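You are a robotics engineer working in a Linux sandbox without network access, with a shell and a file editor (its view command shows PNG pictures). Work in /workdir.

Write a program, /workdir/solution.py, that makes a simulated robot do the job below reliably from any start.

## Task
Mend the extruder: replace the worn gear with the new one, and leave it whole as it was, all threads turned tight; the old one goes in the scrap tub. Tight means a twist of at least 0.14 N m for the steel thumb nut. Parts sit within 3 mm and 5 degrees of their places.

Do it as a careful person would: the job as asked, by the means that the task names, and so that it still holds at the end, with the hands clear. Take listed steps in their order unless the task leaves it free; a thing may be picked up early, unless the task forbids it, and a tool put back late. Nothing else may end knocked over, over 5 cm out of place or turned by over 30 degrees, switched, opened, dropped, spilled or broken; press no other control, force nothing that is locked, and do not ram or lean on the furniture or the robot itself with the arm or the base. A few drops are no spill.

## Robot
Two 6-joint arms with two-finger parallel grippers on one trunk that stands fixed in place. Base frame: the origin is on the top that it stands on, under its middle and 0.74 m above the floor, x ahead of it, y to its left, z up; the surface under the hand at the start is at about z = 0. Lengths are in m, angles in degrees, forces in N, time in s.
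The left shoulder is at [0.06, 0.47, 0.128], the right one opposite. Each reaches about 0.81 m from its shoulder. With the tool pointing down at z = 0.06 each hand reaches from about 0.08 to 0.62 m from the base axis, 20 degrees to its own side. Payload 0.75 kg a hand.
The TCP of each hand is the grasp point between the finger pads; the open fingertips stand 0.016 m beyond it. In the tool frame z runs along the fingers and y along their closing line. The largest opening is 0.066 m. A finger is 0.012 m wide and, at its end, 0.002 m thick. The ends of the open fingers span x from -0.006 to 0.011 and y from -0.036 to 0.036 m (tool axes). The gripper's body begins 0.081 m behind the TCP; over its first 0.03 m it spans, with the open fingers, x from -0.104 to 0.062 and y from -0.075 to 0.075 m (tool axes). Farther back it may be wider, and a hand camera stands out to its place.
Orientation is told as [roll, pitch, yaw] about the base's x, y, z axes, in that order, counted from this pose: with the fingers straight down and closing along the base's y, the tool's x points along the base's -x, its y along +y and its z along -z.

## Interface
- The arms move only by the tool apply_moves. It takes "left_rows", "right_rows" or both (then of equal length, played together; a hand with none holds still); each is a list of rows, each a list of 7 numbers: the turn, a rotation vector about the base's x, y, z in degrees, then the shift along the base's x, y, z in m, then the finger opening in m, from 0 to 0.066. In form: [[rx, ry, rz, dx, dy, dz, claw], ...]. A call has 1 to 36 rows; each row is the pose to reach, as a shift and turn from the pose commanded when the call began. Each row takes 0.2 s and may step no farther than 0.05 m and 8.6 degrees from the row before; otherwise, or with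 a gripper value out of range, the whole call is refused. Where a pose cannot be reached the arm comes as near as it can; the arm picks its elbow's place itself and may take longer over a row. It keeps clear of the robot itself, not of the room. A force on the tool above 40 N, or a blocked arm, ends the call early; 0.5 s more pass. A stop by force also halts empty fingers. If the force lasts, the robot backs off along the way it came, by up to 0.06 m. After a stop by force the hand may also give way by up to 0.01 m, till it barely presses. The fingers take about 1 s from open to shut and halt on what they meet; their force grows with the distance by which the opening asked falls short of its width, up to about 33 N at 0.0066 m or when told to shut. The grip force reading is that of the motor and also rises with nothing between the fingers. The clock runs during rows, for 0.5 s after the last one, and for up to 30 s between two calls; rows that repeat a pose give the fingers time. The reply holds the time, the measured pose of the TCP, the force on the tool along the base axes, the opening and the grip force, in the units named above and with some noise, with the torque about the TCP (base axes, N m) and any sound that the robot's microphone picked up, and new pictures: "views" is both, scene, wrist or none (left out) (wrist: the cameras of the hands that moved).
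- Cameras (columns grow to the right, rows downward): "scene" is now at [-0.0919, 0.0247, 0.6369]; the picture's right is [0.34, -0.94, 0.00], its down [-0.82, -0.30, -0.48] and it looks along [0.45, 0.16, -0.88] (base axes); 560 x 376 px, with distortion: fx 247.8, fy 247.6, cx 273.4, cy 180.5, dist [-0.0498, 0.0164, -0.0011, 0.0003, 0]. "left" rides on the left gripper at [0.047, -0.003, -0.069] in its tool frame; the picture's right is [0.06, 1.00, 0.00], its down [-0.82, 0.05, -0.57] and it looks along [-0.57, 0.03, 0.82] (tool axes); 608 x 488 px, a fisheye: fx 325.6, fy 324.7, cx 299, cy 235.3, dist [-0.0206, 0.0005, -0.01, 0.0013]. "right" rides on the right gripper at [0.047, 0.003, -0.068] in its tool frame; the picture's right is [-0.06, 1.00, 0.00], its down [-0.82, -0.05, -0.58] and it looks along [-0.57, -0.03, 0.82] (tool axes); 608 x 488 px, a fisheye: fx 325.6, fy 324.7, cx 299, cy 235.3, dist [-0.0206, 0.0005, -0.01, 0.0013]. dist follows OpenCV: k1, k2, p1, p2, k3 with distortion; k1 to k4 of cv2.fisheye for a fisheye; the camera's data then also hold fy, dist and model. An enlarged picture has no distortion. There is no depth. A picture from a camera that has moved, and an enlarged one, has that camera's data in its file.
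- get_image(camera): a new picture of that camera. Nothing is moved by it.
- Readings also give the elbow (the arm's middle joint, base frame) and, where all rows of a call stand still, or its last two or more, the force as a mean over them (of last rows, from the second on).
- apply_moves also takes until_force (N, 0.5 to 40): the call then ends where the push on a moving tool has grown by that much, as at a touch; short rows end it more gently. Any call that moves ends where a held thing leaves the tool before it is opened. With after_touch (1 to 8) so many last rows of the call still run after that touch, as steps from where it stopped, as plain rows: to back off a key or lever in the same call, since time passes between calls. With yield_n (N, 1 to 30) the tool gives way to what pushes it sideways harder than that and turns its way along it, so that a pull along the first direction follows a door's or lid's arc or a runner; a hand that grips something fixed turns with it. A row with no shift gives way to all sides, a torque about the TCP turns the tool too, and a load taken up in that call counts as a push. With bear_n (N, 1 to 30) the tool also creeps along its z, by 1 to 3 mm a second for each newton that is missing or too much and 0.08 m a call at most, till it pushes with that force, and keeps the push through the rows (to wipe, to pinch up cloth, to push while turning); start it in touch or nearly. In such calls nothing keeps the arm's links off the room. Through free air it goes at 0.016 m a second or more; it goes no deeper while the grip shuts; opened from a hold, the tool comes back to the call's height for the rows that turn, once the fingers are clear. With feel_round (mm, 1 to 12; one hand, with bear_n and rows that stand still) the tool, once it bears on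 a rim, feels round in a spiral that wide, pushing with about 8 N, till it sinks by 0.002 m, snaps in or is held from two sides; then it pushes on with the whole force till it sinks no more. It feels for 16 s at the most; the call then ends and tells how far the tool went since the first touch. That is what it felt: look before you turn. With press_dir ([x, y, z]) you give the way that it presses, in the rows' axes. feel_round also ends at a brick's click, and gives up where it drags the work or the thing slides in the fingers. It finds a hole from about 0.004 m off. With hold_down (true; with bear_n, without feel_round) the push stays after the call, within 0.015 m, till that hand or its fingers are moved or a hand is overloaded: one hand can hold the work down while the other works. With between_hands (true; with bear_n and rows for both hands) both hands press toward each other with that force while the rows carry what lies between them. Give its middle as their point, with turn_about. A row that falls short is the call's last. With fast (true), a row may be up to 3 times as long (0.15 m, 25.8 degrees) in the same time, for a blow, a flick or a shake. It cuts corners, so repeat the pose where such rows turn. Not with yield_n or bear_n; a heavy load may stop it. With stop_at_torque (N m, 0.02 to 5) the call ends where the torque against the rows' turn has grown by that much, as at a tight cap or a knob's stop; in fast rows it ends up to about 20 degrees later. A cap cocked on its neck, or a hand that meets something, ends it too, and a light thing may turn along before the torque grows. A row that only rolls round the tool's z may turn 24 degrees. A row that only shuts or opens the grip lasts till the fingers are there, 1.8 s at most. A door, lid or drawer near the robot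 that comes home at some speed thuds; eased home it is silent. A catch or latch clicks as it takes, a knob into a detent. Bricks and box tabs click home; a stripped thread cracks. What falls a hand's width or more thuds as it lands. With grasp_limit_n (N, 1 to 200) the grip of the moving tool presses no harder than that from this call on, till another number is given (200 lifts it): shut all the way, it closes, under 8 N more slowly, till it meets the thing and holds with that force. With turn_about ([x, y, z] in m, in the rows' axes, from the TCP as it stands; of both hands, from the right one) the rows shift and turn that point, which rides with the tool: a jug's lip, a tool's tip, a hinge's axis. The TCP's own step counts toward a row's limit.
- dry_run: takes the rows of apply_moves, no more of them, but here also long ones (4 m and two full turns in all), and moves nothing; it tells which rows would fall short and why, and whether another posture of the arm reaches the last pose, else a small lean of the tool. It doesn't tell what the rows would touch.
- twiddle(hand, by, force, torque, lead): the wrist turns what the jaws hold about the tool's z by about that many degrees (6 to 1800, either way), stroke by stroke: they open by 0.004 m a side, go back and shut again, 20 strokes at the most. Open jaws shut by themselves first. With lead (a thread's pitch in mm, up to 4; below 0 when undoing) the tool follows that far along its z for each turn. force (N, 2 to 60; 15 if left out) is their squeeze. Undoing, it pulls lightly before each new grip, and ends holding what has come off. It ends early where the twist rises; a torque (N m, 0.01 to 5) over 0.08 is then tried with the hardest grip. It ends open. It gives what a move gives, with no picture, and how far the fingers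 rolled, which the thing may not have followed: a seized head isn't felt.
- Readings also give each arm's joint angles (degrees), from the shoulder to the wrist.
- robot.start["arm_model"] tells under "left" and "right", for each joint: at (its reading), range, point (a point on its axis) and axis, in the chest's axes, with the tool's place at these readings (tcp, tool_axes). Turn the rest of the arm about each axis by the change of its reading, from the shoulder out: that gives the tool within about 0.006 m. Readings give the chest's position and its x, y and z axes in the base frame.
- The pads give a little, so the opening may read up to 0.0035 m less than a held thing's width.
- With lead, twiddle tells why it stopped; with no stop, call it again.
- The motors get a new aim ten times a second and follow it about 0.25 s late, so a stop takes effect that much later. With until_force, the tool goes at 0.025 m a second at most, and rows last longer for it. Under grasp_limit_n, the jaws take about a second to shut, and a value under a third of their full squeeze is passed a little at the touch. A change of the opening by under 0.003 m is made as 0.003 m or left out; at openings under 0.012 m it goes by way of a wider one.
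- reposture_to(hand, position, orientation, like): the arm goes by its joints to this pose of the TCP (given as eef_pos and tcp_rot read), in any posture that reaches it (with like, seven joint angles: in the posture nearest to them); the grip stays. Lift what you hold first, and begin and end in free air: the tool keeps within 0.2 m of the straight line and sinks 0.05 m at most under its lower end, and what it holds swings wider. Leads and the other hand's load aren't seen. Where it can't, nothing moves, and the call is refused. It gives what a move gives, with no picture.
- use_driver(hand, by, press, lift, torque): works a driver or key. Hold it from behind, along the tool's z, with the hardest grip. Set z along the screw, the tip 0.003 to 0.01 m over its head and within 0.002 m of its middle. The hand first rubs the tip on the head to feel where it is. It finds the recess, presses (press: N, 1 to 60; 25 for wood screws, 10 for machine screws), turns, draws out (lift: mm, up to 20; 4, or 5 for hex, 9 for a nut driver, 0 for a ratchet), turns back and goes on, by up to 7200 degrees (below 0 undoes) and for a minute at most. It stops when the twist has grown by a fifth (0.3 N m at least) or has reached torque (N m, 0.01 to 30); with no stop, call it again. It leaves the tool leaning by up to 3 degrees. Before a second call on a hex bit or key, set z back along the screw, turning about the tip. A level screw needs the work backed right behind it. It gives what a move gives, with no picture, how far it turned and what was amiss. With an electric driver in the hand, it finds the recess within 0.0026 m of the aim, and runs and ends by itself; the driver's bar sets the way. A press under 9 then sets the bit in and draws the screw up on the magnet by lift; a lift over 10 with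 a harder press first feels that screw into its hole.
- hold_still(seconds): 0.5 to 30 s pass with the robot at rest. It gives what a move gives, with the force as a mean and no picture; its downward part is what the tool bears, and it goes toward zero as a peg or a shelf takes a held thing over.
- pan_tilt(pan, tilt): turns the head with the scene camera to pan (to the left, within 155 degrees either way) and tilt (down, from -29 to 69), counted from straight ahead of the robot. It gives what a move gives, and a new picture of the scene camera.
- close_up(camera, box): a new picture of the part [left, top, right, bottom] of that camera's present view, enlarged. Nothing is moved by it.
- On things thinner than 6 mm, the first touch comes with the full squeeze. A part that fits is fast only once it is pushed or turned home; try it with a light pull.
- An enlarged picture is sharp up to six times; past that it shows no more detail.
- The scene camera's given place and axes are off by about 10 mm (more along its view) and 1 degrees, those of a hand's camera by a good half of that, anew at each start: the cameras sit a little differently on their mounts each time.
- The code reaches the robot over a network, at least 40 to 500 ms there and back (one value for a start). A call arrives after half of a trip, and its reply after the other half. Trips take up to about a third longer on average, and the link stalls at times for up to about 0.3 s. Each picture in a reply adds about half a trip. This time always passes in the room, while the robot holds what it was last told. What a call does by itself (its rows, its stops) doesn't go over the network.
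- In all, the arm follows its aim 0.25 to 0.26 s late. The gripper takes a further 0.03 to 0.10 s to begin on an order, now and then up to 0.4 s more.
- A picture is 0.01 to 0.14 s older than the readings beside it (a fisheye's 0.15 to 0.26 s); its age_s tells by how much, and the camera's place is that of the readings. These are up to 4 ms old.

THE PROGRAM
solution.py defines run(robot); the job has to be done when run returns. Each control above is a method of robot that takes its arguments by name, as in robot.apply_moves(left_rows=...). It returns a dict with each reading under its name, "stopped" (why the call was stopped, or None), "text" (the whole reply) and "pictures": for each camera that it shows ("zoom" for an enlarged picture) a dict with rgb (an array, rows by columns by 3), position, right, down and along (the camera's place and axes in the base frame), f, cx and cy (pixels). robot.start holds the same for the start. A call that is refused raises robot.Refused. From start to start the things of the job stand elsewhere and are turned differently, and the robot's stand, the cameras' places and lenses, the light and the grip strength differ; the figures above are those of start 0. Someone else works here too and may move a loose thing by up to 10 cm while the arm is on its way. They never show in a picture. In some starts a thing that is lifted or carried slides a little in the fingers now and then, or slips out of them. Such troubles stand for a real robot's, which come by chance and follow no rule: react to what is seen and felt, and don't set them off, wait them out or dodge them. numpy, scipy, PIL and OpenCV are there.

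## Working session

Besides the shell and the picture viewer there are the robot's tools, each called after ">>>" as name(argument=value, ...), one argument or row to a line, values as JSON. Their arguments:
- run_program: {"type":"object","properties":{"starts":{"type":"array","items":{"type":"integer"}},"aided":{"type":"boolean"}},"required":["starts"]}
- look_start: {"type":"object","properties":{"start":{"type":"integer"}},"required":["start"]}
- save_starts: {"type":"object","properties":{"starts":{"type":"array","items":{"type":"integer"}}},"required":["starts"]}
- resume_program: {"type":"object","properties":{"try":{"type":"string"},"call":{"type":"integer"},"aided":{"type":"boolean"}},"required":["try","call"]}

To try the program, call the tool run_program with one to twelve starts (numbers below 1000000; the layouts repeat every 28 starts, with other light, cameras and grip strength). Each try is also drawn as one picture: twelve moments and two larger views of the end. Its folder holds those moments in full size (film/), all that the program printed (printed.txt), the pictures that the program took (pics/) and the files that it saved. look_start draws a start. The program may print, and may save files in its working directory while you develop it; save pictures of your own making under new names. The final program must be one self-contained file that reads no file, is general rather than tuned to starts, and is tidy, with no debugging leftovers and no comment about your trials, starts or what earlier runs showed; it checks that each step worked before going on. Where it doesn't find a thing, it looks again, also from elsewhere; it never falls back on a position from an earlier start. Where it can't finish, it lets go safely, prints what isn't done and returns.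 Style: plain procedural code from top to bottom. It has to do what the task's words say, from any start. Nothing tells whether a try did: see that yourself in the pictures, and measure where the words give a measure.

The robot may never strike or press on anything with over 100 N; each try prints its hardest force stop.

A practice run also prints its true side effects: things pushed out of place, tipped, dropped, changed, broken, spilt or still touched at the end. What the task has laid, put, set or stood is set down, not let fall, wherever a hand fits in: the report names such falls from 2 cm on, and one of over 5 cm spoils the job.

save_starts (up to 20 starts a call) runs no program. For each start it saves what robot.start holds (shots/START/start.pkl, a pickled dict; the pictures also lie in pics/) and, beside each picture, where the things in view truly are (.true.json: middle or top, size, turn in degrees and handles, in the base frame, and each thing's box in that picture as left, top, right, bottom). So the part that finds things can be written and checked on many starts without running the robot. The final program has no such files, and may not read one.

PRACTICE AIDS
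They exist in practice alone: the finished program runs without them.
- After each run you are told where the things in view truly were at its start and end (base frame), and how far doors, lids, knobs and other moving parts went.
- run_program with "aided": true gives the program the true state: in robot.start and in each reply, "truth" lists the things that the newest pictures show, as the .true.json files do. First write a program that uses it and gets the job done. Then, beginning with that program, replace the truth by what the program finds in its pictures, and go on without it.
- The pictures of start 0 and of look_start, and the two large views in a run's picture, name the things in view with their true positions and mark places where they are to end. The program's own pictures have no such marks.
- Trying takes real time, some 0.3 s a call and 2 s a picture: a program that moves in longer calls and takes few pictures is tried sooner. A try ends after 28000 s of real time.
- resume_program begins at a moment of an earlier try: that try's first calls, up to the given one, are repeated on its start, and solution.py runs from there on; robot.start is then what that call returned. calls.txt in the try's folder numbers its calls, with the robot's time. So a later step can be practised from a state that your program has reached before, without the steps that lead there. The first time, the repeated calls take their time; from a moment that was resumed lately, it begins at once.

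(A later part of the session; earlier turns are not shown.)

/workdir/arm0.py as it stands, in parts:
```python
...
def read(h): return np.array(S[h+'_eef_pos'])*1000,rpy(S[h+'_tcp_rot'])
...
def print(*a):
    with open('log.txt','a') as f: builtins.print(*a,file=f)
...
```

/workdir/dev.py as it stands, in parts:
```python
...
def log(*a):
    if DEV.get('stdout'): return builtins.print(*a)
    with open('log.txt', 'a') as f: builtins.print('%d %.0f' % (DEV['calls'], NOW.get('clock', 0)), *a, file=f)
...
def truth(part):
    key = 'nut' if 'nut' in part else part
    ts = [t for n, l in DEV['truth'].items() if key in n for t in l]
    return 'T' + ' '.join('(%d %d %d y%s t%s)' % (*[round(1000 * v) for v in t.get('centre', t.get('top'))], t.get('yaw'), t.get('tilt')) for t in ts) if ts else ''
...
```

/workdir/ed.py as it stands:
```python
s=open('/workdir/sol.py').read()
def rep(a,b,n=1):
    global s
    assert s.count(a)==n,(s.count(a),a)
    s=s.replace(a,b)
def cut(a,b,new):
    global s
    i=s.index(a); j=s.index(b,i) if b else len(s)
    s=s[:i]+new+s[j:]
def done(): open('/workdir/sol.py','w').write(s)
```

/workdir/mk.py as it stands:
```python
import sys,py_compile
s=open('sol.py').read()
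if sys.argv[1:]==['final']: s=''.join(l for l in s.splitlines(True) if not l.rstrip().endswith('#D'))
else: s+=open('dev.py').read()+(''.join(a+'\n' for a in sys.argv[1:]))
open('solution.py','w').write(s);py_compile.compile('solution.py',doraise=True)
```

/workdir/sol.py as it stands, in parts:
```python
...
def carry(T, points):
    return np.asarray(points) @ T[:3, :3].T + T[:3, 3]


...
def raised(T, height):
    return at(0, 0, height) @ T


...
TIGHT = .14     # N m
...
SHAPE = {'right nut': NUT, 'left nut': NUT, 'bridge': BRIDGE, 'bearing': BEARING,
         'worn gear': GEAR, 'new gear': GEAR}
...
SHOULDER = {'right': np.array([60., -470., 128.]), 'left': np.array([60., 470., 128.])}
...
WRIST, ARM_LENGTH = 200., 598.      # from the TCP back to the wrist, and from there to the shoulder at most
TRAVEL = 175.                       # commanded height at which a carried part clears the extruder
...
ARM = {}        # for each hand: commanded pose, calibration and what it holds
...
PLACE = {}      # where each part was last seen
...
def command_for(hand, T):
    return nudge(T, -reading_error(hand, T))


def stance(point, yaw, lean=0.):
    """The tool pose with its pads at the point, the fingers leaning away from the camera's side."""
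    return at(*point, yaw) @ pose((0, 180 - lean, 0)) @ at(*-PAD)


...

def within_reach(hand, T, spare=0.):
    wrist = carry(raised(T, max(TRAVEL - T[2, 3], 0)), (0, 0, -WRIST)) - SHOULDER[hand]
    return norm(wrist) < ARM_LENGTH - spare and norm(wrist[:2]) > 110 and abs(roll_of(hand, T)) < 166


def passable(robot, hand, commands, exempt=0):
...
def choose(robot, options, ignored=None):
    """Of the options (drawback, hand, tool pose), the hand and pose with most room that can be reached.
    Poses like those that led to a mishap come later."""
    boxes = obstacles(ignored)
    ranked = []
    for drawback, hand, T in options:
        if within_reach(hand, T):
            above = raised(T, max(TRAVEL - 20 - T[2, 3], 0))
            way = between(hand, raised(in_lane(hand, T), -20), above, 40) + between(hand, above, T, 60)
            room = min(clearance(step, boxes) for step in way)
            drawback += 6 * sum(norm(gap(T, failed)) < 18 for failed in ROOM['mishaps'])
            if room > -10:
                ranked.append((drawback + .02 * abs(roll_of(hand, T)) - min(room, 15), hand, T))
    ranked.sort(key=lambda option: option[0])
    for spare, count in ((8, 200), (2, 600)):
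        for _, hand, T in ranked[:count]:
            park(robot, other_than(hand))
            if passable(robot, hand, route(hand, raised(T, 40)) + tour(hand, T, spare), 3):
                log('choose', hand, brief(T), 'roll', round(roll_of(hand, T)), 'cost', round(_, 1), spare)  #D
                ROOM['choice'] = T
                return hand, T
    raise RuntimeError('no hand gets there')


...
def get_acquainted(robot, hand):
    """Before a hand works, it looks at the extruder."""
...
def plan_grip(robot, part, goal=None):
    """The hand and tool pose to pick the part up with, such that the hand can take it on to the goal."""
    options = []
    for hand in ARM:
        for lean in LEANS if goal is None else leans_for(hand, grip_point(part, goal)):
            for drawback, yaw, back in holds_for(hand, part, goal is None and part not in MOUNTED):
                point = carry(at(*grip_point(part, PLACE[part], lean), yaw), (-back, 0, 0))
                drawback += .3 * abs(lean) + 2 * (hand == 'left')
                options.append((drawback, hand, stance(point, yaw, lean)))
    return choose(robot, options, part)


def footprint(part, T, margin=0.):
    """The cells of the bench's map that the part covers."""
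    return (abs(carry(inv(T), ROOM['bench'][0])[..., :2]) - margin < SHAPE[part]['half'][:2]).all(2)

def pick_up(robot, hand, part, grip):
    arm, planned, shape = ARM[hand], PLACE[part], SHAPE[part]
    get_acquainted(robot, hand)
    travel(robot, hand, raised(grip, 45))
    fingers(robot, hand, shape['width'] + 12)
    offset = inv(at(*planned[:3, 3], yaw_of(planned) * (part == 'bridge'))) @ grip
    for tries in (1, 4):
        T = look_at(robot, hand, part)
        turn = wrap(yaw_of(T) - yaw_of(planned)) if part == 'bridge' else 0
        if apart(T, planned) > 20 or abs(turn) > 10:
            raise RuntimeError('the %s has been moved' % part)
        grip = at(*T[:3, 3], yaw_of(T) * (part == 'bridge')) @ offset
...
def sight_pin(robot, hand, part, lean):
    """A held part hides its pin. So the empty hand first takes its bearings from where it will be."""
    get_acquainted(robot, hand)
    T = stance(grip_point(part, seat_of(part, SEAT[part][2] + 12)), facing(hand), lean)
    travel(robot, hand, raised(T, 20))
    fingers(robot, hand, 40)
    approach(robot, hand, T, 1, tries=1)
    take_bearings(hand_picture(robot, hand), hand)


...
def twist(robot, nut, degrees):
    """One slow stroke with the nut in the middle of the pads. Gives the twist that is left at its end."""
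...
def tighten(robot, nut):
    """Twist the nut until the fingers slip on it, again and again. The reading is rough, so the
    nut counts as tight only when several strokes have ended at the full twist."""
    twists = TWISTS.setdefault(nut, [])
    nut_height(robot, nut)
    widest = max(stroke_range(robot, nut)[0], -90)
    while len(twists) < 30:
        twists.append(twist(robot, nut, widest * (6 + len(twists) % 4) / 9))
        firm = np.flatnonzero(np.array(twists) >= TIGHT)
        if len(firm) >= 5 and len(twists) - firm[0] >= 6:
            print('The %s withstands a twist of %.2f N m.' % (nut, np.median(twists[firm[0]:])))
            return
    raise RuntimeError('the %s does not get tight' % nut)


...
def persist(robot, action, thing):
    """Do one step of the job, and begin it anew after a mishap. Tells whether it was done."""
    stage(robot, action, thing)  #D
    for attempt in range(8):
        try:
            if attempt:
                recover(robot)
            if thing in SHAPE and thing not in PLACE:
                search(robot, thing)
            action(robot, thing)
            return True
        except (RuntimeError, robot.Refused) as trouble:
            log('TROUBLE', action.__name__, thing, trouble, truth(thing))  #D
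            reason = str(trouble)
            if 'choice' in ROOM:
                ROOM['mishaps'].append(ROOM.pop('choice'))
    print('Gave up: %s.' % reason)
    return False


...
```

```bash
cd /workdir && python3 sm.py 054; grep -v "  fit" runs/054_start206/log.txt | sed -n '/screw_on left/,$p' | grep -E "stroke|twist|look|STAGE|range" | cut -c1-220
```

```text
== 054_start195 819 1301 END real 1387 grip ['26.9'] past ['26>30 n6', '21>28 n7']
  thread 0 0 0 0 0 seat 1.2 0.6 1.0 -1.2 -0.7 put -0.0 0.3 0.3 1.3 -0.6 maxF 17.0
   379 586 TROUBLE mount bearing the bearing is not where it was 
== 054_start196 827 1260 END real 1360 grip ['32.8'] past ['31>37 n6', '28>34 n6']
  thread 0 0 0 0 0 seat 9.2 0.9 1.0 0.6 -0.4 -0.5 put 0.3 0.7 0.8 1.2 4.3 maxF 20.0
   431 623 TROUBLE mount bridge the bridge has been moved T(16 -163 5 y-90.0 t0)
== 054_start197 779 1189 END real 1249 grip ['33.1'] past ['46>51 n6', '37>43 n6']
  thread 0 0 0 0 0 seat 0.6 0.2 0.0 -0.6 -0.6 put 1.0 0.9 0.5 0.8 3.0 maxF 20.3
== 054_start198 792 1386 END real 1414 grip ['33.0'] past ['27>34 n6', '29>36 n6']
  thread 0 0 0 0 0 seat 9.2 0.7 0.5 0.4 -0.3 -0.5 put 0.6 1.3 0.9 1.3 -1.2 maxF 19.7
== 054_start199 807 1291 END real 1331 grip ['33.1'] past ['31>37 n6', '27>33 n6']
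  thread 0 0 0 0 0 seat 0.9 0.6 0.6 0.1 0.9 put 0.3 1.9 0.4 1.5 0.2 maxF 17.6
== 054_start200 807 1637 END real 1623 grip ['28.8'] past ['30>36 n6', '41>46 n6']
  thread 0 0 0 0 0 seat 0.5 0.5 0.5 -0.7 -0.6 put 0.9 -1.6 -1.0 -1.5 1.1 maxF 17.2
== 054_start201 792 1481 END real 1428 grip ['32.8'] past ['41>46 n6', '23>29 n6']
  thread 0 0 0 0 0 seat -0.1 0.0 0.1 -0.6 -0.6 put 0.1 0.2 -0.3 0.8 2.5 maxF 17.3
   545 1020 TROUBLE screw_on left nut the left nut has been moved T(-47 -314 6 y-135.0 t0) (95 -174 101 y169.0 t0)
== 054_start202 787 1383 END real 1421 grip ['33.0'] past ['29>36 n6', '30>37 n6']
  thread 0 0 0 0 0 seat 0.0 0.3 0.5 -0.5 -0.7 put 1.0 -3.0 0.4 1.4 1.1 maxF 17.8
== 054_start203 937 1320 END real 1381 grip ['32.7'] past ['30>37 n6', '29>36 n6']
  thread 0 0 0 0 0 seat 9.6 0.9 1.1 0.5 0.5 0.1 put 1.1 0.8 -0.0 0.8 0.7 -1.8 maxF 20.5
   331 479 TROUBLE mount new gear the new gear is not where it was T(66 -343 14 y119.0 t0)
   435 541 TROUBLE mount new gear the new gear does not lie well in the fingers T(95 -24 122 y139.0 t38)
== 054_start204 801 1337 END real 1413 grip ['33.0'] past ['24>30 n6', '23>30 n6']
  thread 0 0 0 0 0 seat 0.2 -0.0 0.1 -0.0 0.1 put 0.8 0.1 0.2 0.2 1.8 maxF 19.8
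== 054_start205 814 1346 END real 1433 grip ['32.6'] past ['33>39 n6', '29>37 n6']
  thread 0 0 0 0 0 seat 0.4 0.6 0.2 -0.4 0.2 put 0.3 0.6 0.1 0.5 0.8 maxF 21.8
   315 497   TEXT ['left hand out of reach, approached as far as the arm can: row 2 (row 2: the arm is stretched; short by 0.004 m and 0.0 degrees)']
== 054_start206 924 1448 END real 1477 grip ['21.4'] past ['19>25 n9', '21>29 n13']
  thread 0 0 0 0 0 seat 9.2 0.8 -0.7 0.1 -0.6 -1.5 put -0.1 -0.9 0.1 -0.5 1.3 maxF 17.9
   292 429   TEXT ['left hand out of reach, approached as far as the arm can: row 5 (row 5: the arm is stretched; short by 0.004 m and 0.0 degrees)']
   292 432 TROUBLE scrap worn gear the arm fell short T(95 -128 62 y-90.0 t0)
   405 604 TROUBLE mount bearing the bearing has been moved T(-7 -315 4 y-87.0 t0)
580 891 ==== STAGE screw_on left nut real 1004
590 908 look left nut (1.1 -191.6 -0.3 y30.5 t0.3) T(0 -215 6 y-135.0 t0) (95 -174 101 y173.0 t0)
592 911 look left nut (1.4 -191.4 -0.3 y30.4 t0.4) T(0 -215 6 y-135.0 t0) (95 -174 101 y173.0 t0)
620 957 look left nut (97.3 -43.3 99.7 y9.8 t0.2) T(95 -66 106 y-156.0 t0) (95 -174 101 y173.0 t0)
623 960 look left nut (97.3 -43.1 99.6 y9.8 t0.3) T(95 -66 106 y-156.0 t0) (95 -174 101 y173.0 t0)
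639 960 range [-150, 150]
647 983   stroke [ 0.4 -1.8 -0.3] [-0.3 -1. ] 16.8 False T(95 -66 105 y-95.0 t0) (95 -174 101 y173.0 t0)
649 990   stroke [ 0.2 -0.2  0.5] [-0.6  0.1] 16.8 False T(95 -66 104 y-31.0 t0) (95 -174 101 y173.0 t0)
651 999   stroke [-0.1  0.5  0.7] [-1.2  0.3] 16.6 False T(95 -66 104 y31.0 t0) (95 -174 101 y173.0 t0)
653 1007   stroke [-0.7  0.2  0.9] [-0.9 -0.1] 16.8 False T(95 -66 103 y89.0 t0) (95 -174 101 y173.0 t0)
655 1015   stroke [0.1 0.8 1.2] [-1.1  0.7] 16.8 False T(95 -66 102 y154.0 t0) (95 -174 101 y173.0 t0)
657 1023   stroke [-0.4  0.6  0.9] [-0.9 -0. ] 16.8 False T(95 -66 102 y-141.0 t0) (95 -174 101 y173.0 t0)
659 1031   stroke [ 0.1 -0.4  1. ] [-0.8 -0.2] 17.0 False T(95 -66 101 y-78.0 t0) (95 -174 101 y173.0 t0)
661 1039   stroke [-0.3 -0.2  1.6] [ 0.8 -5.3] 16.0 True T(95 -66 101 y-176.0 t0) (95 -174 101 y173.0 t0)
668 1047 look left nut (97.3 -43.2 95.2 y-0.0 t0.3) T(95 -66 101 y-176.0 t0) (95 -174 101 y173.0 t0)
668 1047 ==== STAGE tighten right nut real 1150
672 1053 look right nut (96.9 -150.6 95.2 y-0.0 t0.1) T(95 -66 101 y-176.0 t0) (95 -174 101 y173.0 t0)
688 1053 range [-150, 150]
694 1067 twist right nut -60.0 0.11 -1.2 16.8 T(95 -66 101 y-176.0 t0) (95 -174 101 y172.0 t0)
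704 1084 twist right nut -70.0 0.15 -1.5 17.0 T(95 -66 101 y-176.0 t0) (95 -174 101 y172.0 t0)
714 1101 twist right nut -80.0 0.14 -1.1 17.0 T(95 -66 101 y-176.0 t0) (95 -174 101 y171.0 t0)
724 1120 twist right nut -90.0 0.07 -0.7 16.8 T(95 -66 101 y-176.0 t0) (95 -174 101 y170.0 t0)
734 1140 twist right nut -60.0 0.09 -1.1 16.6 T(95 -66 101 y-176.0 t0) (95 -174 101 y169.0 t0)
744 1157 twist right nut -70.0 0.22 -1.8 16.8 T(95 -66 101 y-176.0 t0) (95 -174 101 y168.0 t0)
755 1179 twist right nut -80.0 0.18 -1.5 17.0 T(95 -66 101 y-176.0 t0) (95 -174 101 y168.0 t0)
765 1197 twist right nut -90.0 0.03 -1.0 17.0 T(95 -66 101 y-176.0 t0) (95 -174 101 y167.0 t0)
775 1214 twist right nut -60.0 0.16 -1.5 16.6 T(95 -66 101 y-176.0 t0) (95 -174 101 y166.0 t0)
778 1218 ==== STAGE tighten left nut real 1289
782 1225 look left nut (97.3 -43.5 95.2 y-0.0 t0.3) T(95 -66 101 y-176.0 t0) (95 -174 101 y166.0 t0)
798 1225 range [-150, 150]
804 1239 twist left nut -60.0 0.14 -1.6 16.8 T(95 -66 101 y-177.0 t0) (95 -174 101 y166.0 t0)
813 1255 twist left nut -70.0 0.08 -0.7 17.0 T(95 -66 101 y-178.0 t0) (95 -174 101 y166.0 t0)
823 1274 twist left nut -80.0 0.16 -1.1 16.8 T(95 -66 101 y-178.0 t0) (95 -174 101 y166.0 t0)
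832 1290 twist left nut -90.0 0.09 -0.9 16.8 T(95 -66 101 y-179.0 t0) (95 -174 101 y166.0 t0)
841 1307 twist left nut -60.0 0.16 -1.5 16.8 T(95 -66 101 y180.0 t0) (95 -174 101 y166.0 t0)
850 1323 twist left nut -70.0 0.08 -1.0 17.0 T(95 -66 101 y179.0 t0) (95 -174 101 y166.0 t0)
859 1339 twist left nut -80.0 0.05 -0.6 16.8 T(95 -66 101 y179.0 t0) (95 -174 101 y166.0 t0)
868 1355 twist left nut -90.0 0.15 -1.0 16.8 T(95 -66 101 y178.0 t0) (95 -174 101 y166.0 t0)
877 1372 twist left nut -60.0 0.12 -1.3 16.8 T(95 -66 101 y177.0 t0) (95 -174 101 y166.0 t0)
886 1388 twist left nut -70.0 0.1 -1.1 17.0 T(95 -66 101 y177.0 t0) (95 -174 101 y166.0 t0)
895 1404 twist left nut -80.0 0.04 -1.0 17.0 T(95 -66 101 y176.0 t0) (95 -174 101 y166.0 t0)
904 1420 twist left nut -90.0 0.09 -1.1 16.8 T(95 -66 101 y176.0 t0) (95 -174 101 y166.0 t0)
913 1437 twist left nut -60.0 0.14 -1.1 16.8 T(95 -66 101 y175.0 t0) (95 -174 101 y166.0 t0)
916 1440 ==== STAGE recheck worn gear real 1467
924 1448 ==== STAGE withdraw hands real 1477
```

```bash
cd /workdir && grep -v "  fit" runs/054_start206/log.txt | awk '$1>=280 && $1<=310' | cut -c1-220; sed -n '286,296p' runs/054_start206/calls.txt | cut -c1-250; grep -v "  fit" runs/054_start205/log.txt | awk '$1>=290 && $1<=320' | cut -c1-220;  grep -v "  fit" runs/054_start203/log.txt | awk '$1>=420 && $1<=480' | cut -c1-200
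```

```text
282 413 look bearing (0.2 -232.1 -0.1 y0.1 t0.1) T(-1 -255 4 y-89.0 t0)
282 413 ==== STAGE scrap worn gear real 477
287 421 tub (95.5 172.0 30.0 y-0.0 t0.0) T(95 150 4 y-90.0 tNone) (95 150 15 y-90.0 t0)
287 421 leaflet (248.2 -117.2 0.0 y0.6 t0.0) 214 T(242 -138 142 y-89.0 t0)
288 421 choose left (97.6 -104.4 84.9 y-90.0 t12.0) roll -4 cost -9.3 8
291 429 mount left 116 0.52 [ 0.69  0.21  0.34 -7.37 -1.48  4.35]
291 429 bearings left 280 0.81 change [-1.17  1.5  -2.25 -2.15 20.21  0.98]
292 429   TEXT ['left hand out of reach, approached as far as the arm can: row 5 (row 5: the arm is stretched; short by 0.004 m and 0.0 degrees)']
292 432 TROUBLE scrap worn gear the arm fell short T(95 -128 62 y-90.0 t0)
304 443 tub (95.5 172.0 30.0 y-0.0 t0.0) T(95 150 4 y-90.0 tNone) (95 150 15 y-90.0 t0)
304 443 leaflet (248.2 -117.2 0.0 y0.6 t0.0) 214 T(242 -138 142 y-89.0 t0)
305 443 choose left (97.6 -100.6 85.7 y-90.0 t30.0) roll -5 cost -3.9 8
308 453 bearings left 256 0.92 change [ 0.06 -1.24  0.56  1.4   0.26  1.16]
308 453 look worn gear (97.7 -104.9 48.2 y-0.0 t0.2) T(95 -128 62 y-90.0 t0)
309 456   approach [-0.94  0.23  0.02  1.21 -1.48  2.25]
310 456 bearings left 283 0.73 change [-0.34 -0.17  0.2   0.61  1.4   0.4 ]
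310 456 look worn gear (97.7 -102.9 49.1 y0.1 t0.3) T(95 -128 62 y-90.0 t0)
286 421.0 s close_up
287 421.2 s close_up
288 421.8 s dry_run
289 427.6 s apply_moves
290 428.9 s apply_moves
291 429.1 s close_up
292 431.5 s apply_moves
293 432.4 s apply_moves
294 433.3 s apply_moves
295 433.4 s dry_run
296 433.6 s dry_run
294 458 tub (91.0 164.0 30.0 y-0.0 t0.0) T(95 150 4 y-90.0 tNone) (95 150 15 y-90.0 t0)
294 458 leaflet (243.5 -126.6 0.0 y-3.4 t0.0) 213 T(242 -141 142 y-94.0 t0)
295 458 choose left (94.2 -112.2 84.9 y-90.0 t12.0) roll -4 cost -9.3 8
298 467 mount left 132 0.51 [ 0.6  -0.23  0.36  1.74  1.78 -4.49]
298 467 bearings left 271 0.78 change [ 1.01 -1.73  1.72  2.12 16.31 -0.86]
302 473 bearings left 236 0.89 change [-0.3   0.04 -0.07 -1.03  1.05 -0.58]
302 473 look worn gear (94.1 -111.8 48.9 y0.2 t0.2) T(95 -128 62 y-90.0 t0)
303 476   approach [-1.55 -0.02 -0.43 -0.65 -2.22  8.15]
304 476 bearings left 247 0.92 change [-0.05  0.   -0.11 -0.12 -0.05  0.44]
304 476 look worn gear (94.1 -111.7 48.9 y0.3 t0.3) T(95 -128 62 y-90.0 t0)
305 480   approach [-1.51 -0.03 -0.32 -0.63 -2.25 10.77]
306 483   approach [-1.42 -0.03 -0.22 -0.63 -0.75 -5.63]
307 486   approach [-1.62 -0.12  0.09 -0.13  0.45  4.17]
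308 489   approach [-1.12  0.08  0.07  0.17  1.05 -7.13]
309 490   lower [  93.4 -113.3   99.7] [-1.6 -1.1  5.3] [0.2, -1.2, 3.6]
310 491   lower [  93.5 -112.4   90.2] [-1.7 -2.   9.8] [0.3, -6.0, 4.0]
311 493   lower [  93.4 -112.2   85.5] [-1.6 -2.2 11.4] [0.6, -8.7, 3.2]
312 494 gripped worn gear 14.6 [ 1.6 -0.1 -0.3 -0.1  0.  -1.3] 33.3
314 497   dry left hand would fall short: row 1, 2 (row 1: the arm is stretched; short by 0.007 m and 0.0 degrees; another posture of the arm reaches the last pose)
314 497 choose left (91.1 164.1 39.6 y-90.0 t10.3) roll -7 cost -14.9 8
315 497   TEXT ['left hand out of reach, approached as far as the arm can: row 2 (row 2: the arm is stretched; short by 0.004 m and 0.0 degrees)']
317 503 in hand worn gear [ 0.02 -0.07  0.97  0.09  0.22  0.54] (93.0 167.8 60.3 y1.5 t0.3) T(95 152 73 y-91.0 t0)
319 506   lower [ 91.9 167.8  28.2] [-0.9 -3.6  4.8] [0.8, -0.5, 4.5]
320 507   lower [ 92.  167.9  21.8] [-1.  -3.7  5.2] [1.1, -1.3, 4.5]
422 516 look new gear (63.1 -328.0 -0.1 y0.0 t0.5) T(66 -343 14 y119.0 t0)
423 519   approach [ 0.1  -0.14 -0.19 -1.35  0.   -2.82]
424 519 look new gear (63.4 -328.4 0.5 y0.3 t0.3) T(66 -343 14 y119.0 t0)
425 522   approach [ 0.34  0.11 -0.35 -1.62 -0.29 -3.66]
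426 525   approach [0.16 0.36 0.11 0.78 0.01 0.74]
427 526   lower [  63.7 -323.6   43. ] [ 0.2 -0.1 -0.7] [-1.1, 1.3, 5.1]
428 527   lower [  63.8 -324.8   38.1] [ 0.1  1.1 -0.7] [-0.7, 1.4, 4.0]
429 528   lower [  63.6 -324.9   37.2] [ 0.3  1.2 -1.3] [0.4, 0.8, 4.5]
430 529 gripped new gear 14.4 [-0.2  0.1 -0.2 -0.5 -1.4 -0.1] 32.9
434 541   approach [ 0.62 -0.04 -0.3  -0.09  0.76  0.18]
435 541 in hand new gear None None T(95 -24 122 y139.0 t38)
435 541 TROUBLE mount new gear the new gear does not lie well in the fingers T(95 -24 122 y139.0 t38)
440 545 choose right (39.9 -276.6 35.7 y90.0 t12.0) roll -5 cost -37.2 8
442 552 in hand new gear [37.86 -0.53  1.59 -0.1  13.72  2.69] (42.1 -265.8 62.9 y15.0 t37.9) T(45 -290 75 y139.0 t38)
445 555   lower [  41.  -282.9   27.8] [-0.9  2.6  1.3] [-0.2, -4.9, 2.7]
446 556   lower [  40.6 -281.3   22.7] [-0.6  1.1  0.4] [-0.1, -2.9, 3.3]
447 557   lower [  40.3 -280.1   16.7] [-0.3  0.1  0.3] [-0.6, 1.9, 3.7]
448 558   lower [  40.2 -279.4   10.7] [-0.2 -0.6  0.3] [-0.4, 2.5, 3.7]
449 559   lower [  40.4 -279.9    5. ] [-0.4 -0.2 -0. ] [-0.1, 1.8, 3.7]
450 560   lower [  40.1 -280.     1.5] [-0.1  0.   0.3] [-0.1, 1.1, 4.3]
451 561   lower [  40.2 -280.4    0.1] [-0.2  0.3  0.2] [-0.3, 0.4, 2.8]
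452 562   lower [  40.2 -280.3   -1.6] [-0.2  0.3  0.4] [-0.3, 0.8, 3.8]
453 563   lower [  40.1 -280.6   -1.7] [-0.2  0.5 -1. ] [0.7, 1.2, 8.3]
454 564   lower [  40.1 -280.6   -1.8] [-0.2  0.5 -2.4] [0.2, 1.7, 17.1]
454 564 put new gear -1.8 T(44 -294 14 y135.0 t1)
458 568 look new gear (39.9 -280.2 -1.4 y12.0 t0.7) T(44 -294 14 y135.0 t0)
459 568 choose right (40.1 -277.5 34.3 y90.0 t0.0) roll -6 cost -14.9 8
463 582   approach [ 0.56 -0.07 -0.19 -1.04  0.7   0.43]
464 582 bearings right 329 0.75 change [ 0.09  0.41  0.12 -0.17  0.18 -0.69]
468 589 look new gear (41.3 -278.7 0.1 y12.1 t0.2) T(44 -294 14 y135.0 t0)
469 592   approach [-0.09  0.03 -0.12 -0.81  0.02 -2.42]
470 592 look new gear (41.5 -278.7 0.6 y12.0 t0.2) T(44 -294 14 y135.0 t0)
471 596   approach [ 0.21  0.13 -0.22 -1.45  0.19 -2.13]
472 598   approach [ 0.2   0.14  0.08  0.15 -0.51 -1.43]
473 600   lower [  41.5 -275.3   44.1] [-0.  -0.2 -0.5] [0.6, 0.1, 4.9]
474 600   lower [  41.6 -275.4   38.8] [-0.1 -0.1 -0.2] [0.3, 0.7, 4.7]
475 602   lower [  41.7 -275.2   37.7] [-0.2 -0.3 -0.7] [-0.3, 0.1, 4.7]
476 602   lower [  41.5 -275.6   35.4] [-0.   0.1  0.1] [-1.0, 0.9, 4.8]
477 604 gripped new gear 14.4 [-0.2 -0.1 -0.1 -0.3  0.4 -1.4] 33.5
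```

```bash
cd /workdir && cat > tmp/e.py <<'E'
exec(open('/workdir/ed.py').read())
rep('''def within_reach(hand, T, spare=0.):
    wrist = carry(raised(T, max(TRAVEL - T[2, 3], 0)), (0, 0, -WRIST)) - SHOULDER[hand]
''','''def within_reach(hand, T, spare=0.):
    """Whether the hand can get to T and straight up from there, with so much of the arm's length to spare."""
    command = command_for(hand, T)
    wrist = carry(raised(command, max(TRAVEL - command[2, 3], 0)), (0, 0, -WRIST)) - SHOULDER[hand]
''')
rep('''                options.append((drawback, hand, stance(point, yaw, lean)))
    return choose(robot, options, part)
''','''                options.append((drawback, hand, stance(point, yaw, lean)))
    hand, grip = choose(robot, options, part)
    if ARM[hand]['sighted']:
        return hand, grip
    get_acquainted(robot, hand)
    return plan_grip(robot, part, goal)
''')
rep('''    """The hand and tool pose to pick the part up with, such that the hand can take it on to the goal."""
''','''    """The hand and tool pose to pick the part up with, such that the hand can take it on to the goal.
    The plan is made anew if that hand had yet to learn where it truly is."""
''')
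rep('''    arm, planned, shape = ARM[hand], PLACE[part], SHAPE[part]
    get_acquainted(robot, hand)
''','''    arm, planned, shape = ARM[hand], PLACE[part], SHAPE[part]
''')
rep('''    """A held part hides its pin. So the empty hand first takes its bearings from where it will be."""
    get_acquainted(robot, hand)
''','''    """A held part hides its pin. So the empty hand first takes its bearings from where it will be."""
''')
rep('''    while len(twists) < 30:
        twists.append(twist(robot, nut, widest * (6 + len(twists) % 4) / 9))
        firm = np.flatnonzero(np.array(twists) >= TIGHT)
        if len(firm) >= 5 and len(twists) - firm[0] >= 6:
            print('The %s withstands a twist of %.2f N m.' % (nut, np.median(twists[firm[0]:])))
            return
''','''    while len(twists) < 48:
        twists.append(twist(robot, nut, widest * (6 + len(twists) % 4) / 9))
        firm = [torque for torque in twists if torque >= TIGHT]
        if len(firm) >= 8:
            print('The %s is tight: %d of %d strokes ended at %.2f to %.2f N m.'
                  % (nut, len(firm), len(twists), min(firm), max(firm)))
            return
''')
done()
E
python3 tmp/e.py; grep -n "sighted\|mount known" sol.py
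```

```text
734:    if not arm['mount known']:
742:            arm['mount'], arm['mount known'] = inv(T) @ arm['mount'], True
754:    span = range(-8, 9, 2) if arm['sighted'] else range(-40, 41, 2)
762:        arm['sighted'] = False
766:    arm['sighted'] = True
773:    if arm['sighted'] and arm['mount known']:
785:        if arm['mount known']:
965:    if ARM[hand]['sighted']:
1416:                     'mount known': False, 'sighted': False, 'parked': False, 'holds': None}
```

```bash
cd /workdir && cat > tmp/e.py <<'E'
exec(open('/workdir/ed.py').read())
rep('''    if ARM[hand]['sighted']:
        return hand, grip
''','''    if ARM[hand]['sighted'] and ARM[hand]['mount known']:
        return hand, grip
''')
rep('''    raise RuntimeError('no hand gets there')
''','''    raise LookupError('no hand gets there')
''')
rep('''        return plan_grip(robot, part, goal)
    except RuntimeError:
''','''        return plan_grip(robot, part, goal)
    except LookupError:
''')
rep('''        except (RuntimeError, robot.Refused) as trouble:
            log('TROUBLE', action.__name__, thing, trouble, truth(thing))  #D
''','''        except (RuntimeError, LookupError, robot.Refused) as trouble:
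            log('TROUBLE', action.__name__, thing, repr(trouble), truth(thing))  #D
''')
done()
E
python3 tmp/e.py; python3 mk.py
```

```text
(no output)
```

>>> run_program(
  starts=[206,207,208,209,210,211,212,213,214,215,216,217],
  aided=true,
)

```text
start 206: the program ran to its end; ended at 2199 s after 1341 calls; force stops 0; side effects: none; picture: runs/055_start206/film.png
truly, at the start (base frame, m): new gear middle [0.011, -0.31, 0.014], turned -83.0 degrees; gear bridge middle [0.095, -0.12, 0.09], turned -90.0 degrees; steel thumb nut middle [0.095, -0.066, 0.101], turned -90.0 degrees; steel thumb nut middle [0.095, -0.174, 0.101], turned -90.0 degrees; worn gear middle [0.095, -0.128, 0.062], turned -90.0 degrees; scrap tub top [0.095, 0.15, 0.004], turned -90.0 degrees; leaflet middle [0.242, -0.138, 0.142], turned -89.0 degrees; gear holder middle [0.105, -0.31, 0.009], turned -90.0 degrees
truly, at the end (base frame, m): new gear middle [0.095, -0.128, 0.062], turned -91.0 degrees; gear bridge middle [0.095, -0.12, 0.09], turned -90.0 degrees; steel thumb nut middle [0.095, -0.066, 0.101], turned 179.0 degrees; steel thumb nut middle [0.095, -0.174, 0.101], turned 168.0 degrees; worn gear middle [0.092, 0.147, 0.018], turned -90.0 degrees; scrap tub top [0.095, 0.15, 0.004], turned -90.0 degrees; leaflet middle [0.242, -0.138, 0.142], turned -89.0 degrees; gear holder middle [0.105, -0.31, 0.009], turned -90.0 degrees; scrap tub middle [0.095, 0.15, 0.015], turned -90.0 degrees
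The right nut is tight: 8 of 26 strokes ended at 0.14 to 0.20 N m.
The left nut is tight: 8 of 45 strokes ended at 0.14 to 0.19 N m.
The gear is replaced.

start 207: the program ran to its end; ended at 1441 s after 887 calls; force stops 0; side effects: none; picture: runs/055_start207/film.png
truly, at the start (base frame, m): new gear middle [0.02, -0.279, 0.019], turned -113.0 degrees; gear bridge middle [0.095, -0.12, 0.09], turned -90.0 degrees; steel thumb nut middle [0.095, -0.066, 0.101], turned -90.0 degrees; steel thumb nut middle [0.095, -0.174, 0.101], turned -90.0 degrees; worn gear middle [0.095, -0.128, 0.062], turned -90.0 degrees; scrap tub top [0.095, 0.15, 0.004], turned -90.0 degrees; leaflet middle [0.264, -0.142, 0.142], turned -90.0 degrees; gear holder middle [-0.007, -0.271, 0.009], turned -99.0 degrees
truly, at the end (base frame, m): new gear middle [0.095, -0.128, 0.062], turned -120.0 degrees; gear bridge middle [0.095, -0.119, 0.09], turned -91.0 degrees; steel thumb nut middle [0.095, -0.066, 0.101], turned 103.0 degrees; steel thumb nut middle [0.095, -0.174, 0.101], turned 163.0 degrees; worn gear middle [0.095, 0.147, 0.018], turned -94.0 degrees; scrap tub top [0.095, 0.15, 0.004], turned -90.0 degrees; leaflet middle [0.264, -0.142, 0.142], turned -90.0 degrees; scrap tub middle [0.095, 0.15, 0.015], turned -90.0 degrees; gear holder middle [-0.007, -0.271, 0.009], turned -99.0 degrees
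The right nut is tight: 8 of 8 strokes ended at 0.14 to 0.26 N m.
The left nut is tight: 8 of 12 strokes ended at 0.15 to 0.22 N m.
The gear is replaced.

start 208: the program ran to its end; ended at 1438 s after 881 calls; force stops 0; side effects: none; picture: runs/055_start208/film.png
truly, at the start (base frame, m): new gear middle [0.106, -0.287, 0.019], turned -9.0 degrees; gear bridge middle [0.095, -0.02, 0.09], turned -90.0 degrees; steel thumb nut middle [0.095, 0.034, 0.101], turned -90.0 degrees; steel thumb nut middle [0.095, -0.074, 0.101], turned -90.0 degrees; worn gear middle [0.095, -0.028, 0.062], turned -90.0 degrees; scrap tub top [0.095, 0.25, 0.004], turned -90.0 degrees
truly, at the end (base frame, m): new gear middle [0.095, -0.028, 0.062], turned 0.0 degrees; gear bridge middle [0.095, -0.02, 0.09], turned -90.0 degrees; steel thumb nut middle [0.095, 0.034, 0.101], turned 113.0 degrees; steel thumb nut middle [0.095, -0.074, 0.101], turned 175.0 degrees; worn gear middle [0.091, 0.25, 0.018], turned -90.0 degrees; scrap tub top [0.095, 0.25, 0.004], turned -90.0 degrees; scrap tub middle [0.095, 0.25, 0.015], turned -90.0 degrees; gear holder middle [0.11, -0.252, 0.009], turned -61.0 degrees; leaflet middle [0.258, 0.028, 0.142], turned -93.0 degrees
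The right nut is tight: 8 of 10 strokes ended at 0.15 to 0.20 N m.
The left nut is tight: 8 of 9 strokes ended at 0.14 to 0.19 N m.
The gear is replaced.

start 209: the program ran to its end; ended at 1618 s after 980 calls; force stops 0; side effects: none; picture: runs/055_start209/film.png
truly, at the start (base frame, m): new gear middle [0.186, -0.373, 0.014], turned 22.0 degrees; gear bridge middle [0.095, -0.12, 0.09], turned -90.0 degrees; steel thumb nut middle [0.095, -0.066, 0.101], turned -90.0 degrees; steel thumb nut middle [0.095, -0.174, 0.101], turned -90.0 degrees; worn gear middle [0.095, -0.128, 0.062], turned -90.0 degrees; scrap tub top [0.095, 0.15, 0.004], turned -90.0 degrees; leaflet middle [0.243, -0.105, 0.142], turned -88.0 degrees; gear holder middle [0.105, -0.31, 0.009], turned -90.0 degrees
truly, at the end (base frame, m): new gear middle [0.095, -0.128, 0.062], turned -70.0 degrees; gear bridge middle [0.095, -0.119, 0.09], turned -90.0 degrees; steel thumb nut middle [0.095, -0.066, 0.101], turned -178.0 degrees; steel thumb nut middle [0.095, -0.174, 0.101], turned -179.0 degrees; worn gear middle [0.095, 0.147, 0.018], turned -89.0 degrees; scrap tub top [0.095, 0.15, 0.004], turned -90.0 degrees; leaflet middle [0.243, -0.105, 0.142], turned -88.0 degrees; gear holder middle [0.105, -0.31, 0.009], turned -90.0 degrees; scrap tub middle [0.095, 0.15, 0.015], turned -90.0 degrees
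The right nut is tight: 8 of 16 strokes ended at 0.14 to 0.21 N m.
The left nut is tight: 8 of 9 strokes ended at 0.14 to 0.21 N m.
The gear is replaced.

start 210: the program ran to its end; ended at 1576 s after 887 calls; force stops 0; side effects: none; picture: runs/055_start210/film.png
truly, at the start (base frame, m): new gear middle [0.118, -0.259, 0.014], turned -112.0 degrees; gear bridge middle [0.095, -0.12, 0.09], turned -90.0 degrees; steel thumb nut middle [0.095, -0.066, 0.101], turned -90.0 degrees; steel thumb nut middle [0.095, -0.174, 0.101], turned -90.0 degrees; worn gear middle [0.095, -0.128, 0.062], turned -90.0 degrees; scrap tub top [0.095, 0.15, 0.004], turned -90.0 degrees; leaflet middle [0.255, -0.1, 0.142], turned -91.0 degrees; gear holder middle [0.105, -0.31, 0.009], turned -90.0 degrees
truly, at the end (base frame, m): new gear middle [0.095, -0.128, 0.062], turned -91.0 degrees; gear bridge middle [0.095, -0.12, 0.09], turned -90.0 degrees; steel thumb nut middle [0.095, -0.066, 0.101], turned 129.0 degrees; steel thumb nut middle [0.095, -0.174, 0.101], turned 162.0 degrees; worn gear middle [0.098, 0.146, 0.018], turned -90.0 degrees; scrap tub top [0.095, 0.15, 0.004], turned -90.0 degrees; gear holder middle [0.105, -0.31, 0.009], turned -90.0 degrees; leaflet middle [0.255, -0.1, 0.142], turned -91.0 degrees; scrap tub middle [0.095, 0.15, 0.015], turned -90.0 degrees
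The right nut is tight: 8 of 10 strokes ended at 0.16 to 0.27 N m.
The left nut is tight: 8 of 10 strokes ended at 0.15 to 0.24 N m.
The gear is replaced.

start 211: the program ran to its end; ended at 1596 s after 990 calls; force stops 0; side effects: none; picture: runs/055_start211/film.png
truly, at the start (base frame, m): new gear middle [0.002, -0.18, 0.014], turned 60.0 degrees; gear bridge middle [0.095, -0.12, 0.09], turned -90.0 degrees; steel thumb nut middle [0.095, -0.066, 0.101], turned -90.0 degrees; steel thumb nut middle [0.095, -0.174, 0.101], turned -90.0 degrees; worn gear middle [0.095, -0.128, 0.062], turned -90.0 degrees; scrap tub top [0.095, 0.15, 0.004], turned -90.0 degrees; leaflet middle [0.252, -0.195, 0.142], turned -84.0 degrees; gear holder middle [0.105, -0.31, 0.009], turned -90.0 degrees; scrap tub middle [0.095, 0.15, 0.015], turned -90.0 degrees
truly, at the end (base frame, m): new gear middle [0.095, -0.128, 0.062], turned 1.0 degrees; gear bridge middle [0.095, -0.12, 0.09], turned -90.0 degrees; steel thumb nut middle [0.095, -0.066, 0.101], turned 174.0 degrees; steel thumb nut middle [0.095, -0.174, 0.101], turned 141.0 degrees; worn gear middle [0.094, 0.148, 0.018], turned -89.0 degrees; scrap tub top [0.095, 0.15, 0.004], turned -90.0 degrees; leaflet middle [0.252, -0.195, 0.142], turned -84.0 degrees; gear holder middle [0.105, -0.31, 0.009], turned -90.0 degrees; scrap tub middle [0.095, 0.15, 0.015], turned -90.0 degrees
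The right nut is tight: 8 of 12 strokes ended at 0.14 to 0.19 N m.
The left nut is tight: 8 of 11 strokes ended at 0.14 to 0.17 N m.
The gear is replaced.

start 212: the program ran to its end; ended at 1575 s after 903 calls; force stops 0; side effects: none; picture: runs/055_start212/film.png
truly, at the start (base frame, m): new gear middle [0.093, -0.339, 0.014], turned -177.0 degrees; gear bridge middle [0.095, -0.02, 0.09], turned -90.0 degrees; steel thumb nut middle [0.095, 0.034, 0.101], turned -90.0 degrees; steel thumb nut middle [0.095, -0.074, 0.101], turned -90.0 degrees; worn gear middle [0.095, -0.028, 0.062], turned -90.0 degrees; scrap tub top [0.095, 0.25, 0.004], turned -90.0 degrees; leaflet middle [0.26, 0.031, 0.142], turned -87.0 degrees; gear holder middle [0.105, -0.21, 0.009], turned -90.0 degrees
truly, at the end (base frame, m): new gear middle [0.095, -0.028, 0.062], turned -158.0 degrees; gear bridge middle [0.095, -0.02, 0.09], turned -91.0 degrees; steel thumb nut middle [0.095, 0.034, 0.101], turned -178.0 degrees; steel thumb nut middle [0.095, -0.074, 0.101], turned 179.0 degrees; worn gear middle [0.088, 0.247, 0.018], turned -89.0 degrees; scrap tub top [0.095, 0.25, 0.004], turned -90.0 degrees; scrap tub middle [0.095, 0.25, 0.015], turned -90.0 degrees; gear holder middle [0.105, -0.21, 0.009], turned -90.0 degrees; leaflet middle [0.26, 0.031, 0.142], turned -87.0 degrees
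The right nut is tight: 8 of 10 strokes ended at 0.14 to 0.21 N m.
The left nut is tight: 8 of 9 strokes ended at 0.14 to 0.21 N m.
The gear is replaced.

start 213: the program ran to its end; ended at 1600 s after 1089 calls; force stops 0; side effects: none; picture: runs/055_start213/film.png
truly, at the start (base frame, m): new gear middle [0.17, -0.364, 0.014], turned -137.0 degrees; gear bridge middle [0.095, -0.12, 0.09], turned -90.0 degrees; steel thumb nut middle [0.095, -0.066, 0.101], turned -90.0 degrees; steel thumb nut middle [0.095, -0.174, 0.101], turned -90.0 degrees; worn gear middle [0.095, -0.128, 0.062], turned -90.0 degrees; scrap tub top [0.095, 0.15, 0.004], turned -90.0 degrees; gear holder middle [0.105, -0.31, 0.009], turned -90.0 degrees; leaflet middle [0.252, -0.087, 0.142], turned -94.0 degrees
truly, at the end (base frame, m): new gear middle [0.095, -0.128, 0.062], turned 68.0 degrees; gear bridge middle [0.095, -0.119, 0.09], turned -90.0 degrees; steel thumb nut middle [0.095, -0.066, 0.101], turned 180.0 degrees; steel thumb nut middle [0.095, -0.174, 0.101], turned 177.0 degrees; worn gear middle [0.095, 0.146, 0.018], turned -90.0 degrees; scrap tub top [0.095, 0.15, 0.004], turned -90.0 degrees; gear holder middle [0.105, -0.31, 0.009], turned -90.0 degrees; leaflet middle [0.252, -0.087, 0.142], turned -94.0 degrees; scrap tub middle [0.095, 0.15, 0.015], turned -90.0 degrees
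The right nut is tight: 8 of 13 strokes ended at 0.15 to 0.22 N m.
The left nut is tight: 8 of 16 strokes ended at 0.14 to 0.20 N m.
The gear is replaced.

start 214: the program ran to its end; ended at 1338 s after 856 calls; force stops 0; side effects: none; picture: runs/055_start214/film.png
truly, at the start (base frame, m): new gear middle [0.089, 0.083, 0.014], turned -140.0 degrees; gear bridge middle [0.095, -0.07, 0.09], turned -90.0 degrees; steel thumb nut middle [0.095, -0.016, 0.101], turned -90.0 degrees; steel thumb nut middle [0.095, -0.124, 0.101], turned -90.0 degrees; worn gear middle [0.095, -0.078, 0.062], turned -90.0 degrees; scrap tub top [0.095, 0.2, 0.004], turned -90.0 degrees
truly, at the end (base frame, m): new gear middle [0.095, -0.078, 0.062], turned -141.0 degrees; gear bridge middle [0.096, -0.07, 0.09], turned -90.0 degrees; steel thumb nut middle [0.095, -0.016, 0.101], turned -179.0 degrees; steel thumb nut middle [0.095, -0.124, 0.101], turned -176.0 degrees; worn gear middle [0.097, 0.198, 0.018], turned -91.0 degrees; scrap tub top [0.095, 0.2, 0.004], turned -90.0 degrees; gear holder middle [0.105, -0.26, 0.009], turned -90.0 degrees; scrap tub middle [0.095, 0.2, 0.015], turned -90.0 degrees; leaflet middle [0.264, -0.071, 0.142], turned -88.0 degrees
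The right nut is tight: 8 of 8 strokes ended at 0.14 to 0.21 N m.
The left nut is tight: 8 of 9 strokes ended at 0.14 to 0.23 N m.
The gear is replaced.

start 215: the program ran to its end; ended at 1525 s after 926 calls; force stops 0; side effects: none; picture: runs/055_start215/film.png
truly, at the start (base frame, m): new gear middle [-0.002, -0.248, 0.014], turned 159.0 degrees; gear bridge middle [0.095, -0.02, 0.09], turned -90.0 degrees; steel thumb nut middle [0.095, 0.034, 0.101], turned -90.0 degrees; steel thumb nut middle [0.095, -0.074, 0.101], turned -90.0 degrees; worn gear middle [0.095, -0.028, 0.062], turned -90.0 degrees; scrap tub top [0.095, 0.25, 0.004], turned -90.0 degrees
truly, at the end (base frame, m): new gear middle [0.095, -0.027, 0.062], turned 140.0 degrees; gear bridge middle [0.095, -0.019, 0.09], turned -90.0 degrees; steel thumb nut middle [0.095, 0.034, 0.101], turned 160.0 degrees; steel thumb nut middle [0.095, -0.074, 0.101], turned -179.0 degrees; worn gear middle [0.091, 0.246, 0.018], turned -88.0 degrees; scrap tub top [0.095, 0.25, 0.004], turned -90.0 degrees; scrap tub middle [0.095, 0.25, 0.015], turned -90.0 degrees; gear holder middle [0.105, -0.21, 0.009], turned -90.0 degrees; leaflet middle [0.257, -0.074, 0.142], turned -90.0 degrees
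The right nut is tight: 8 of 11 strokes ended at 0.15 to 0.22 N m.
The left nut is tight: 8 of 15 strokes ended at 0.16 to 0.25 N m.
The gear is replaced.

start 216: the program ran to its end; ended at 1381 s after 867 calls; force stops 0; side effects: none; picture: runs/055_start216/film.png
truly, at the start (base frame, m): new gear middle [-0.002, -0.179, 0.014], turned 29.0 degrees; gear bridge middle [0.095, -0.12, 0.09], turned -90.0 degrees; steel thumb nut middle [0.095, -0.066, 0.101], turned -90.0 degrees; steel thumb nut middle [0.095, -0.174, 0.101], turned -90.0 degrees; worn gear middle [0.095, -0.128, 0.062], turned -90.0 degrees; scrap tub top [0.095, 0.15, 0.004], turned -90.0 degrees; leaflet middle [0.268, -0.114, 0.142], turned -91.0 degrees; gear holder middle [0.105, -0.31, 0.009], turned -90.0 degrees
truly, at the end (base frame, m): new gear middle [0.095, -0.127, 0.062], turned 59.0 degrees; gear bridge middle [0.095, -0.12, 0.09], turned -90.0 degrees; steel thumb nut middle [0.095, -0.066, 0.101], turned 120.0 degrees; steel thumb nut middle [0.095, -0.174, 0.101], turned 170.0 degrees; worn gear middle [0.095, 0.148, 0.018], turned -89.0 degrees; scrap tub top [0.095, 0.15, 0.004], turned -90.0 degrees; leaflet middle [0.268, -0.114, 0.142], turned -91.0 degrees; gear holder middle [0.105, -0.31, 0.009], turned -90.0 degrees; scrap tub middle [0.095, 0.15, 0.015], turned -90.0 degrees
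The right nut is tight: 8 of 9 strokes ended at 0.14 to 0.24 N m.
The left nut is tight: 8 of 9 strokes ended at 0.15 to 0.23 N m.
The gear is replaced.

start 217: the program ran to its end; ended at 1260 s after 835 calls; force stops 0; side effects: none; picture: runs/055_start217/film.png
truly, at the start (base frame, m): new gear middle [-0.002, -0.217, 0.014], turned -83.0 degrees; gear bridge middle [0.095, -0.12, 0.09], turned -90.0 degrees; steel thumb nut middle [0.095, -0.066, 0.101], turned -90.0 degrees; steel thumb nut middle [0.095, -0.174, 0.101], turned -90.0 degrees; worn gear middle [0.095, -0.128, 0.062], turned -90.0 degrees; scrap tub top [0.095, 0.15, 0.004], turned -90.0 degrees; leaflet middle [0.254, -0.167, 0.142], turned -87.0 degrees; gear holder middle [0.105, -0.31, 0.009], turned -90.0 degrees
truly, at the end (base frame, m): new gear middle [0.095, -0.128, 0.062], turned -102.0 degrees; gear bridge middle [0.095, -0.12, 0.09], turned -90.0 degrees; steel thumb nut middle [0.095, -0.066, 0.101], turned 141.0 degrees; steel thumb nut middle [0.095, -0.174, 0.101], turned 172.0 degrees; worn gear middle [0.092, 0.151, 0.018], turned -93.0 degrees; scrap tub top [0.095, 0.15, 0.004], turned -90.0 degrees; leaflet middle [0.254, -0.167, 0.142], turned -87.0 degrees; gear holder middle [0.105, -0.31, 0.009], turned -90.0 degrees; scrap tub middle [0.095, 0.15, 0.015], turned -90.0 degrees
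The right nut is tight: 8 of 9 strokes ended at 0.17 to 0.29 N m.
The left nut is tight: 8 of 8 strokes ended at 0.18 to 0.27 N m.
The gear is replaced.
```

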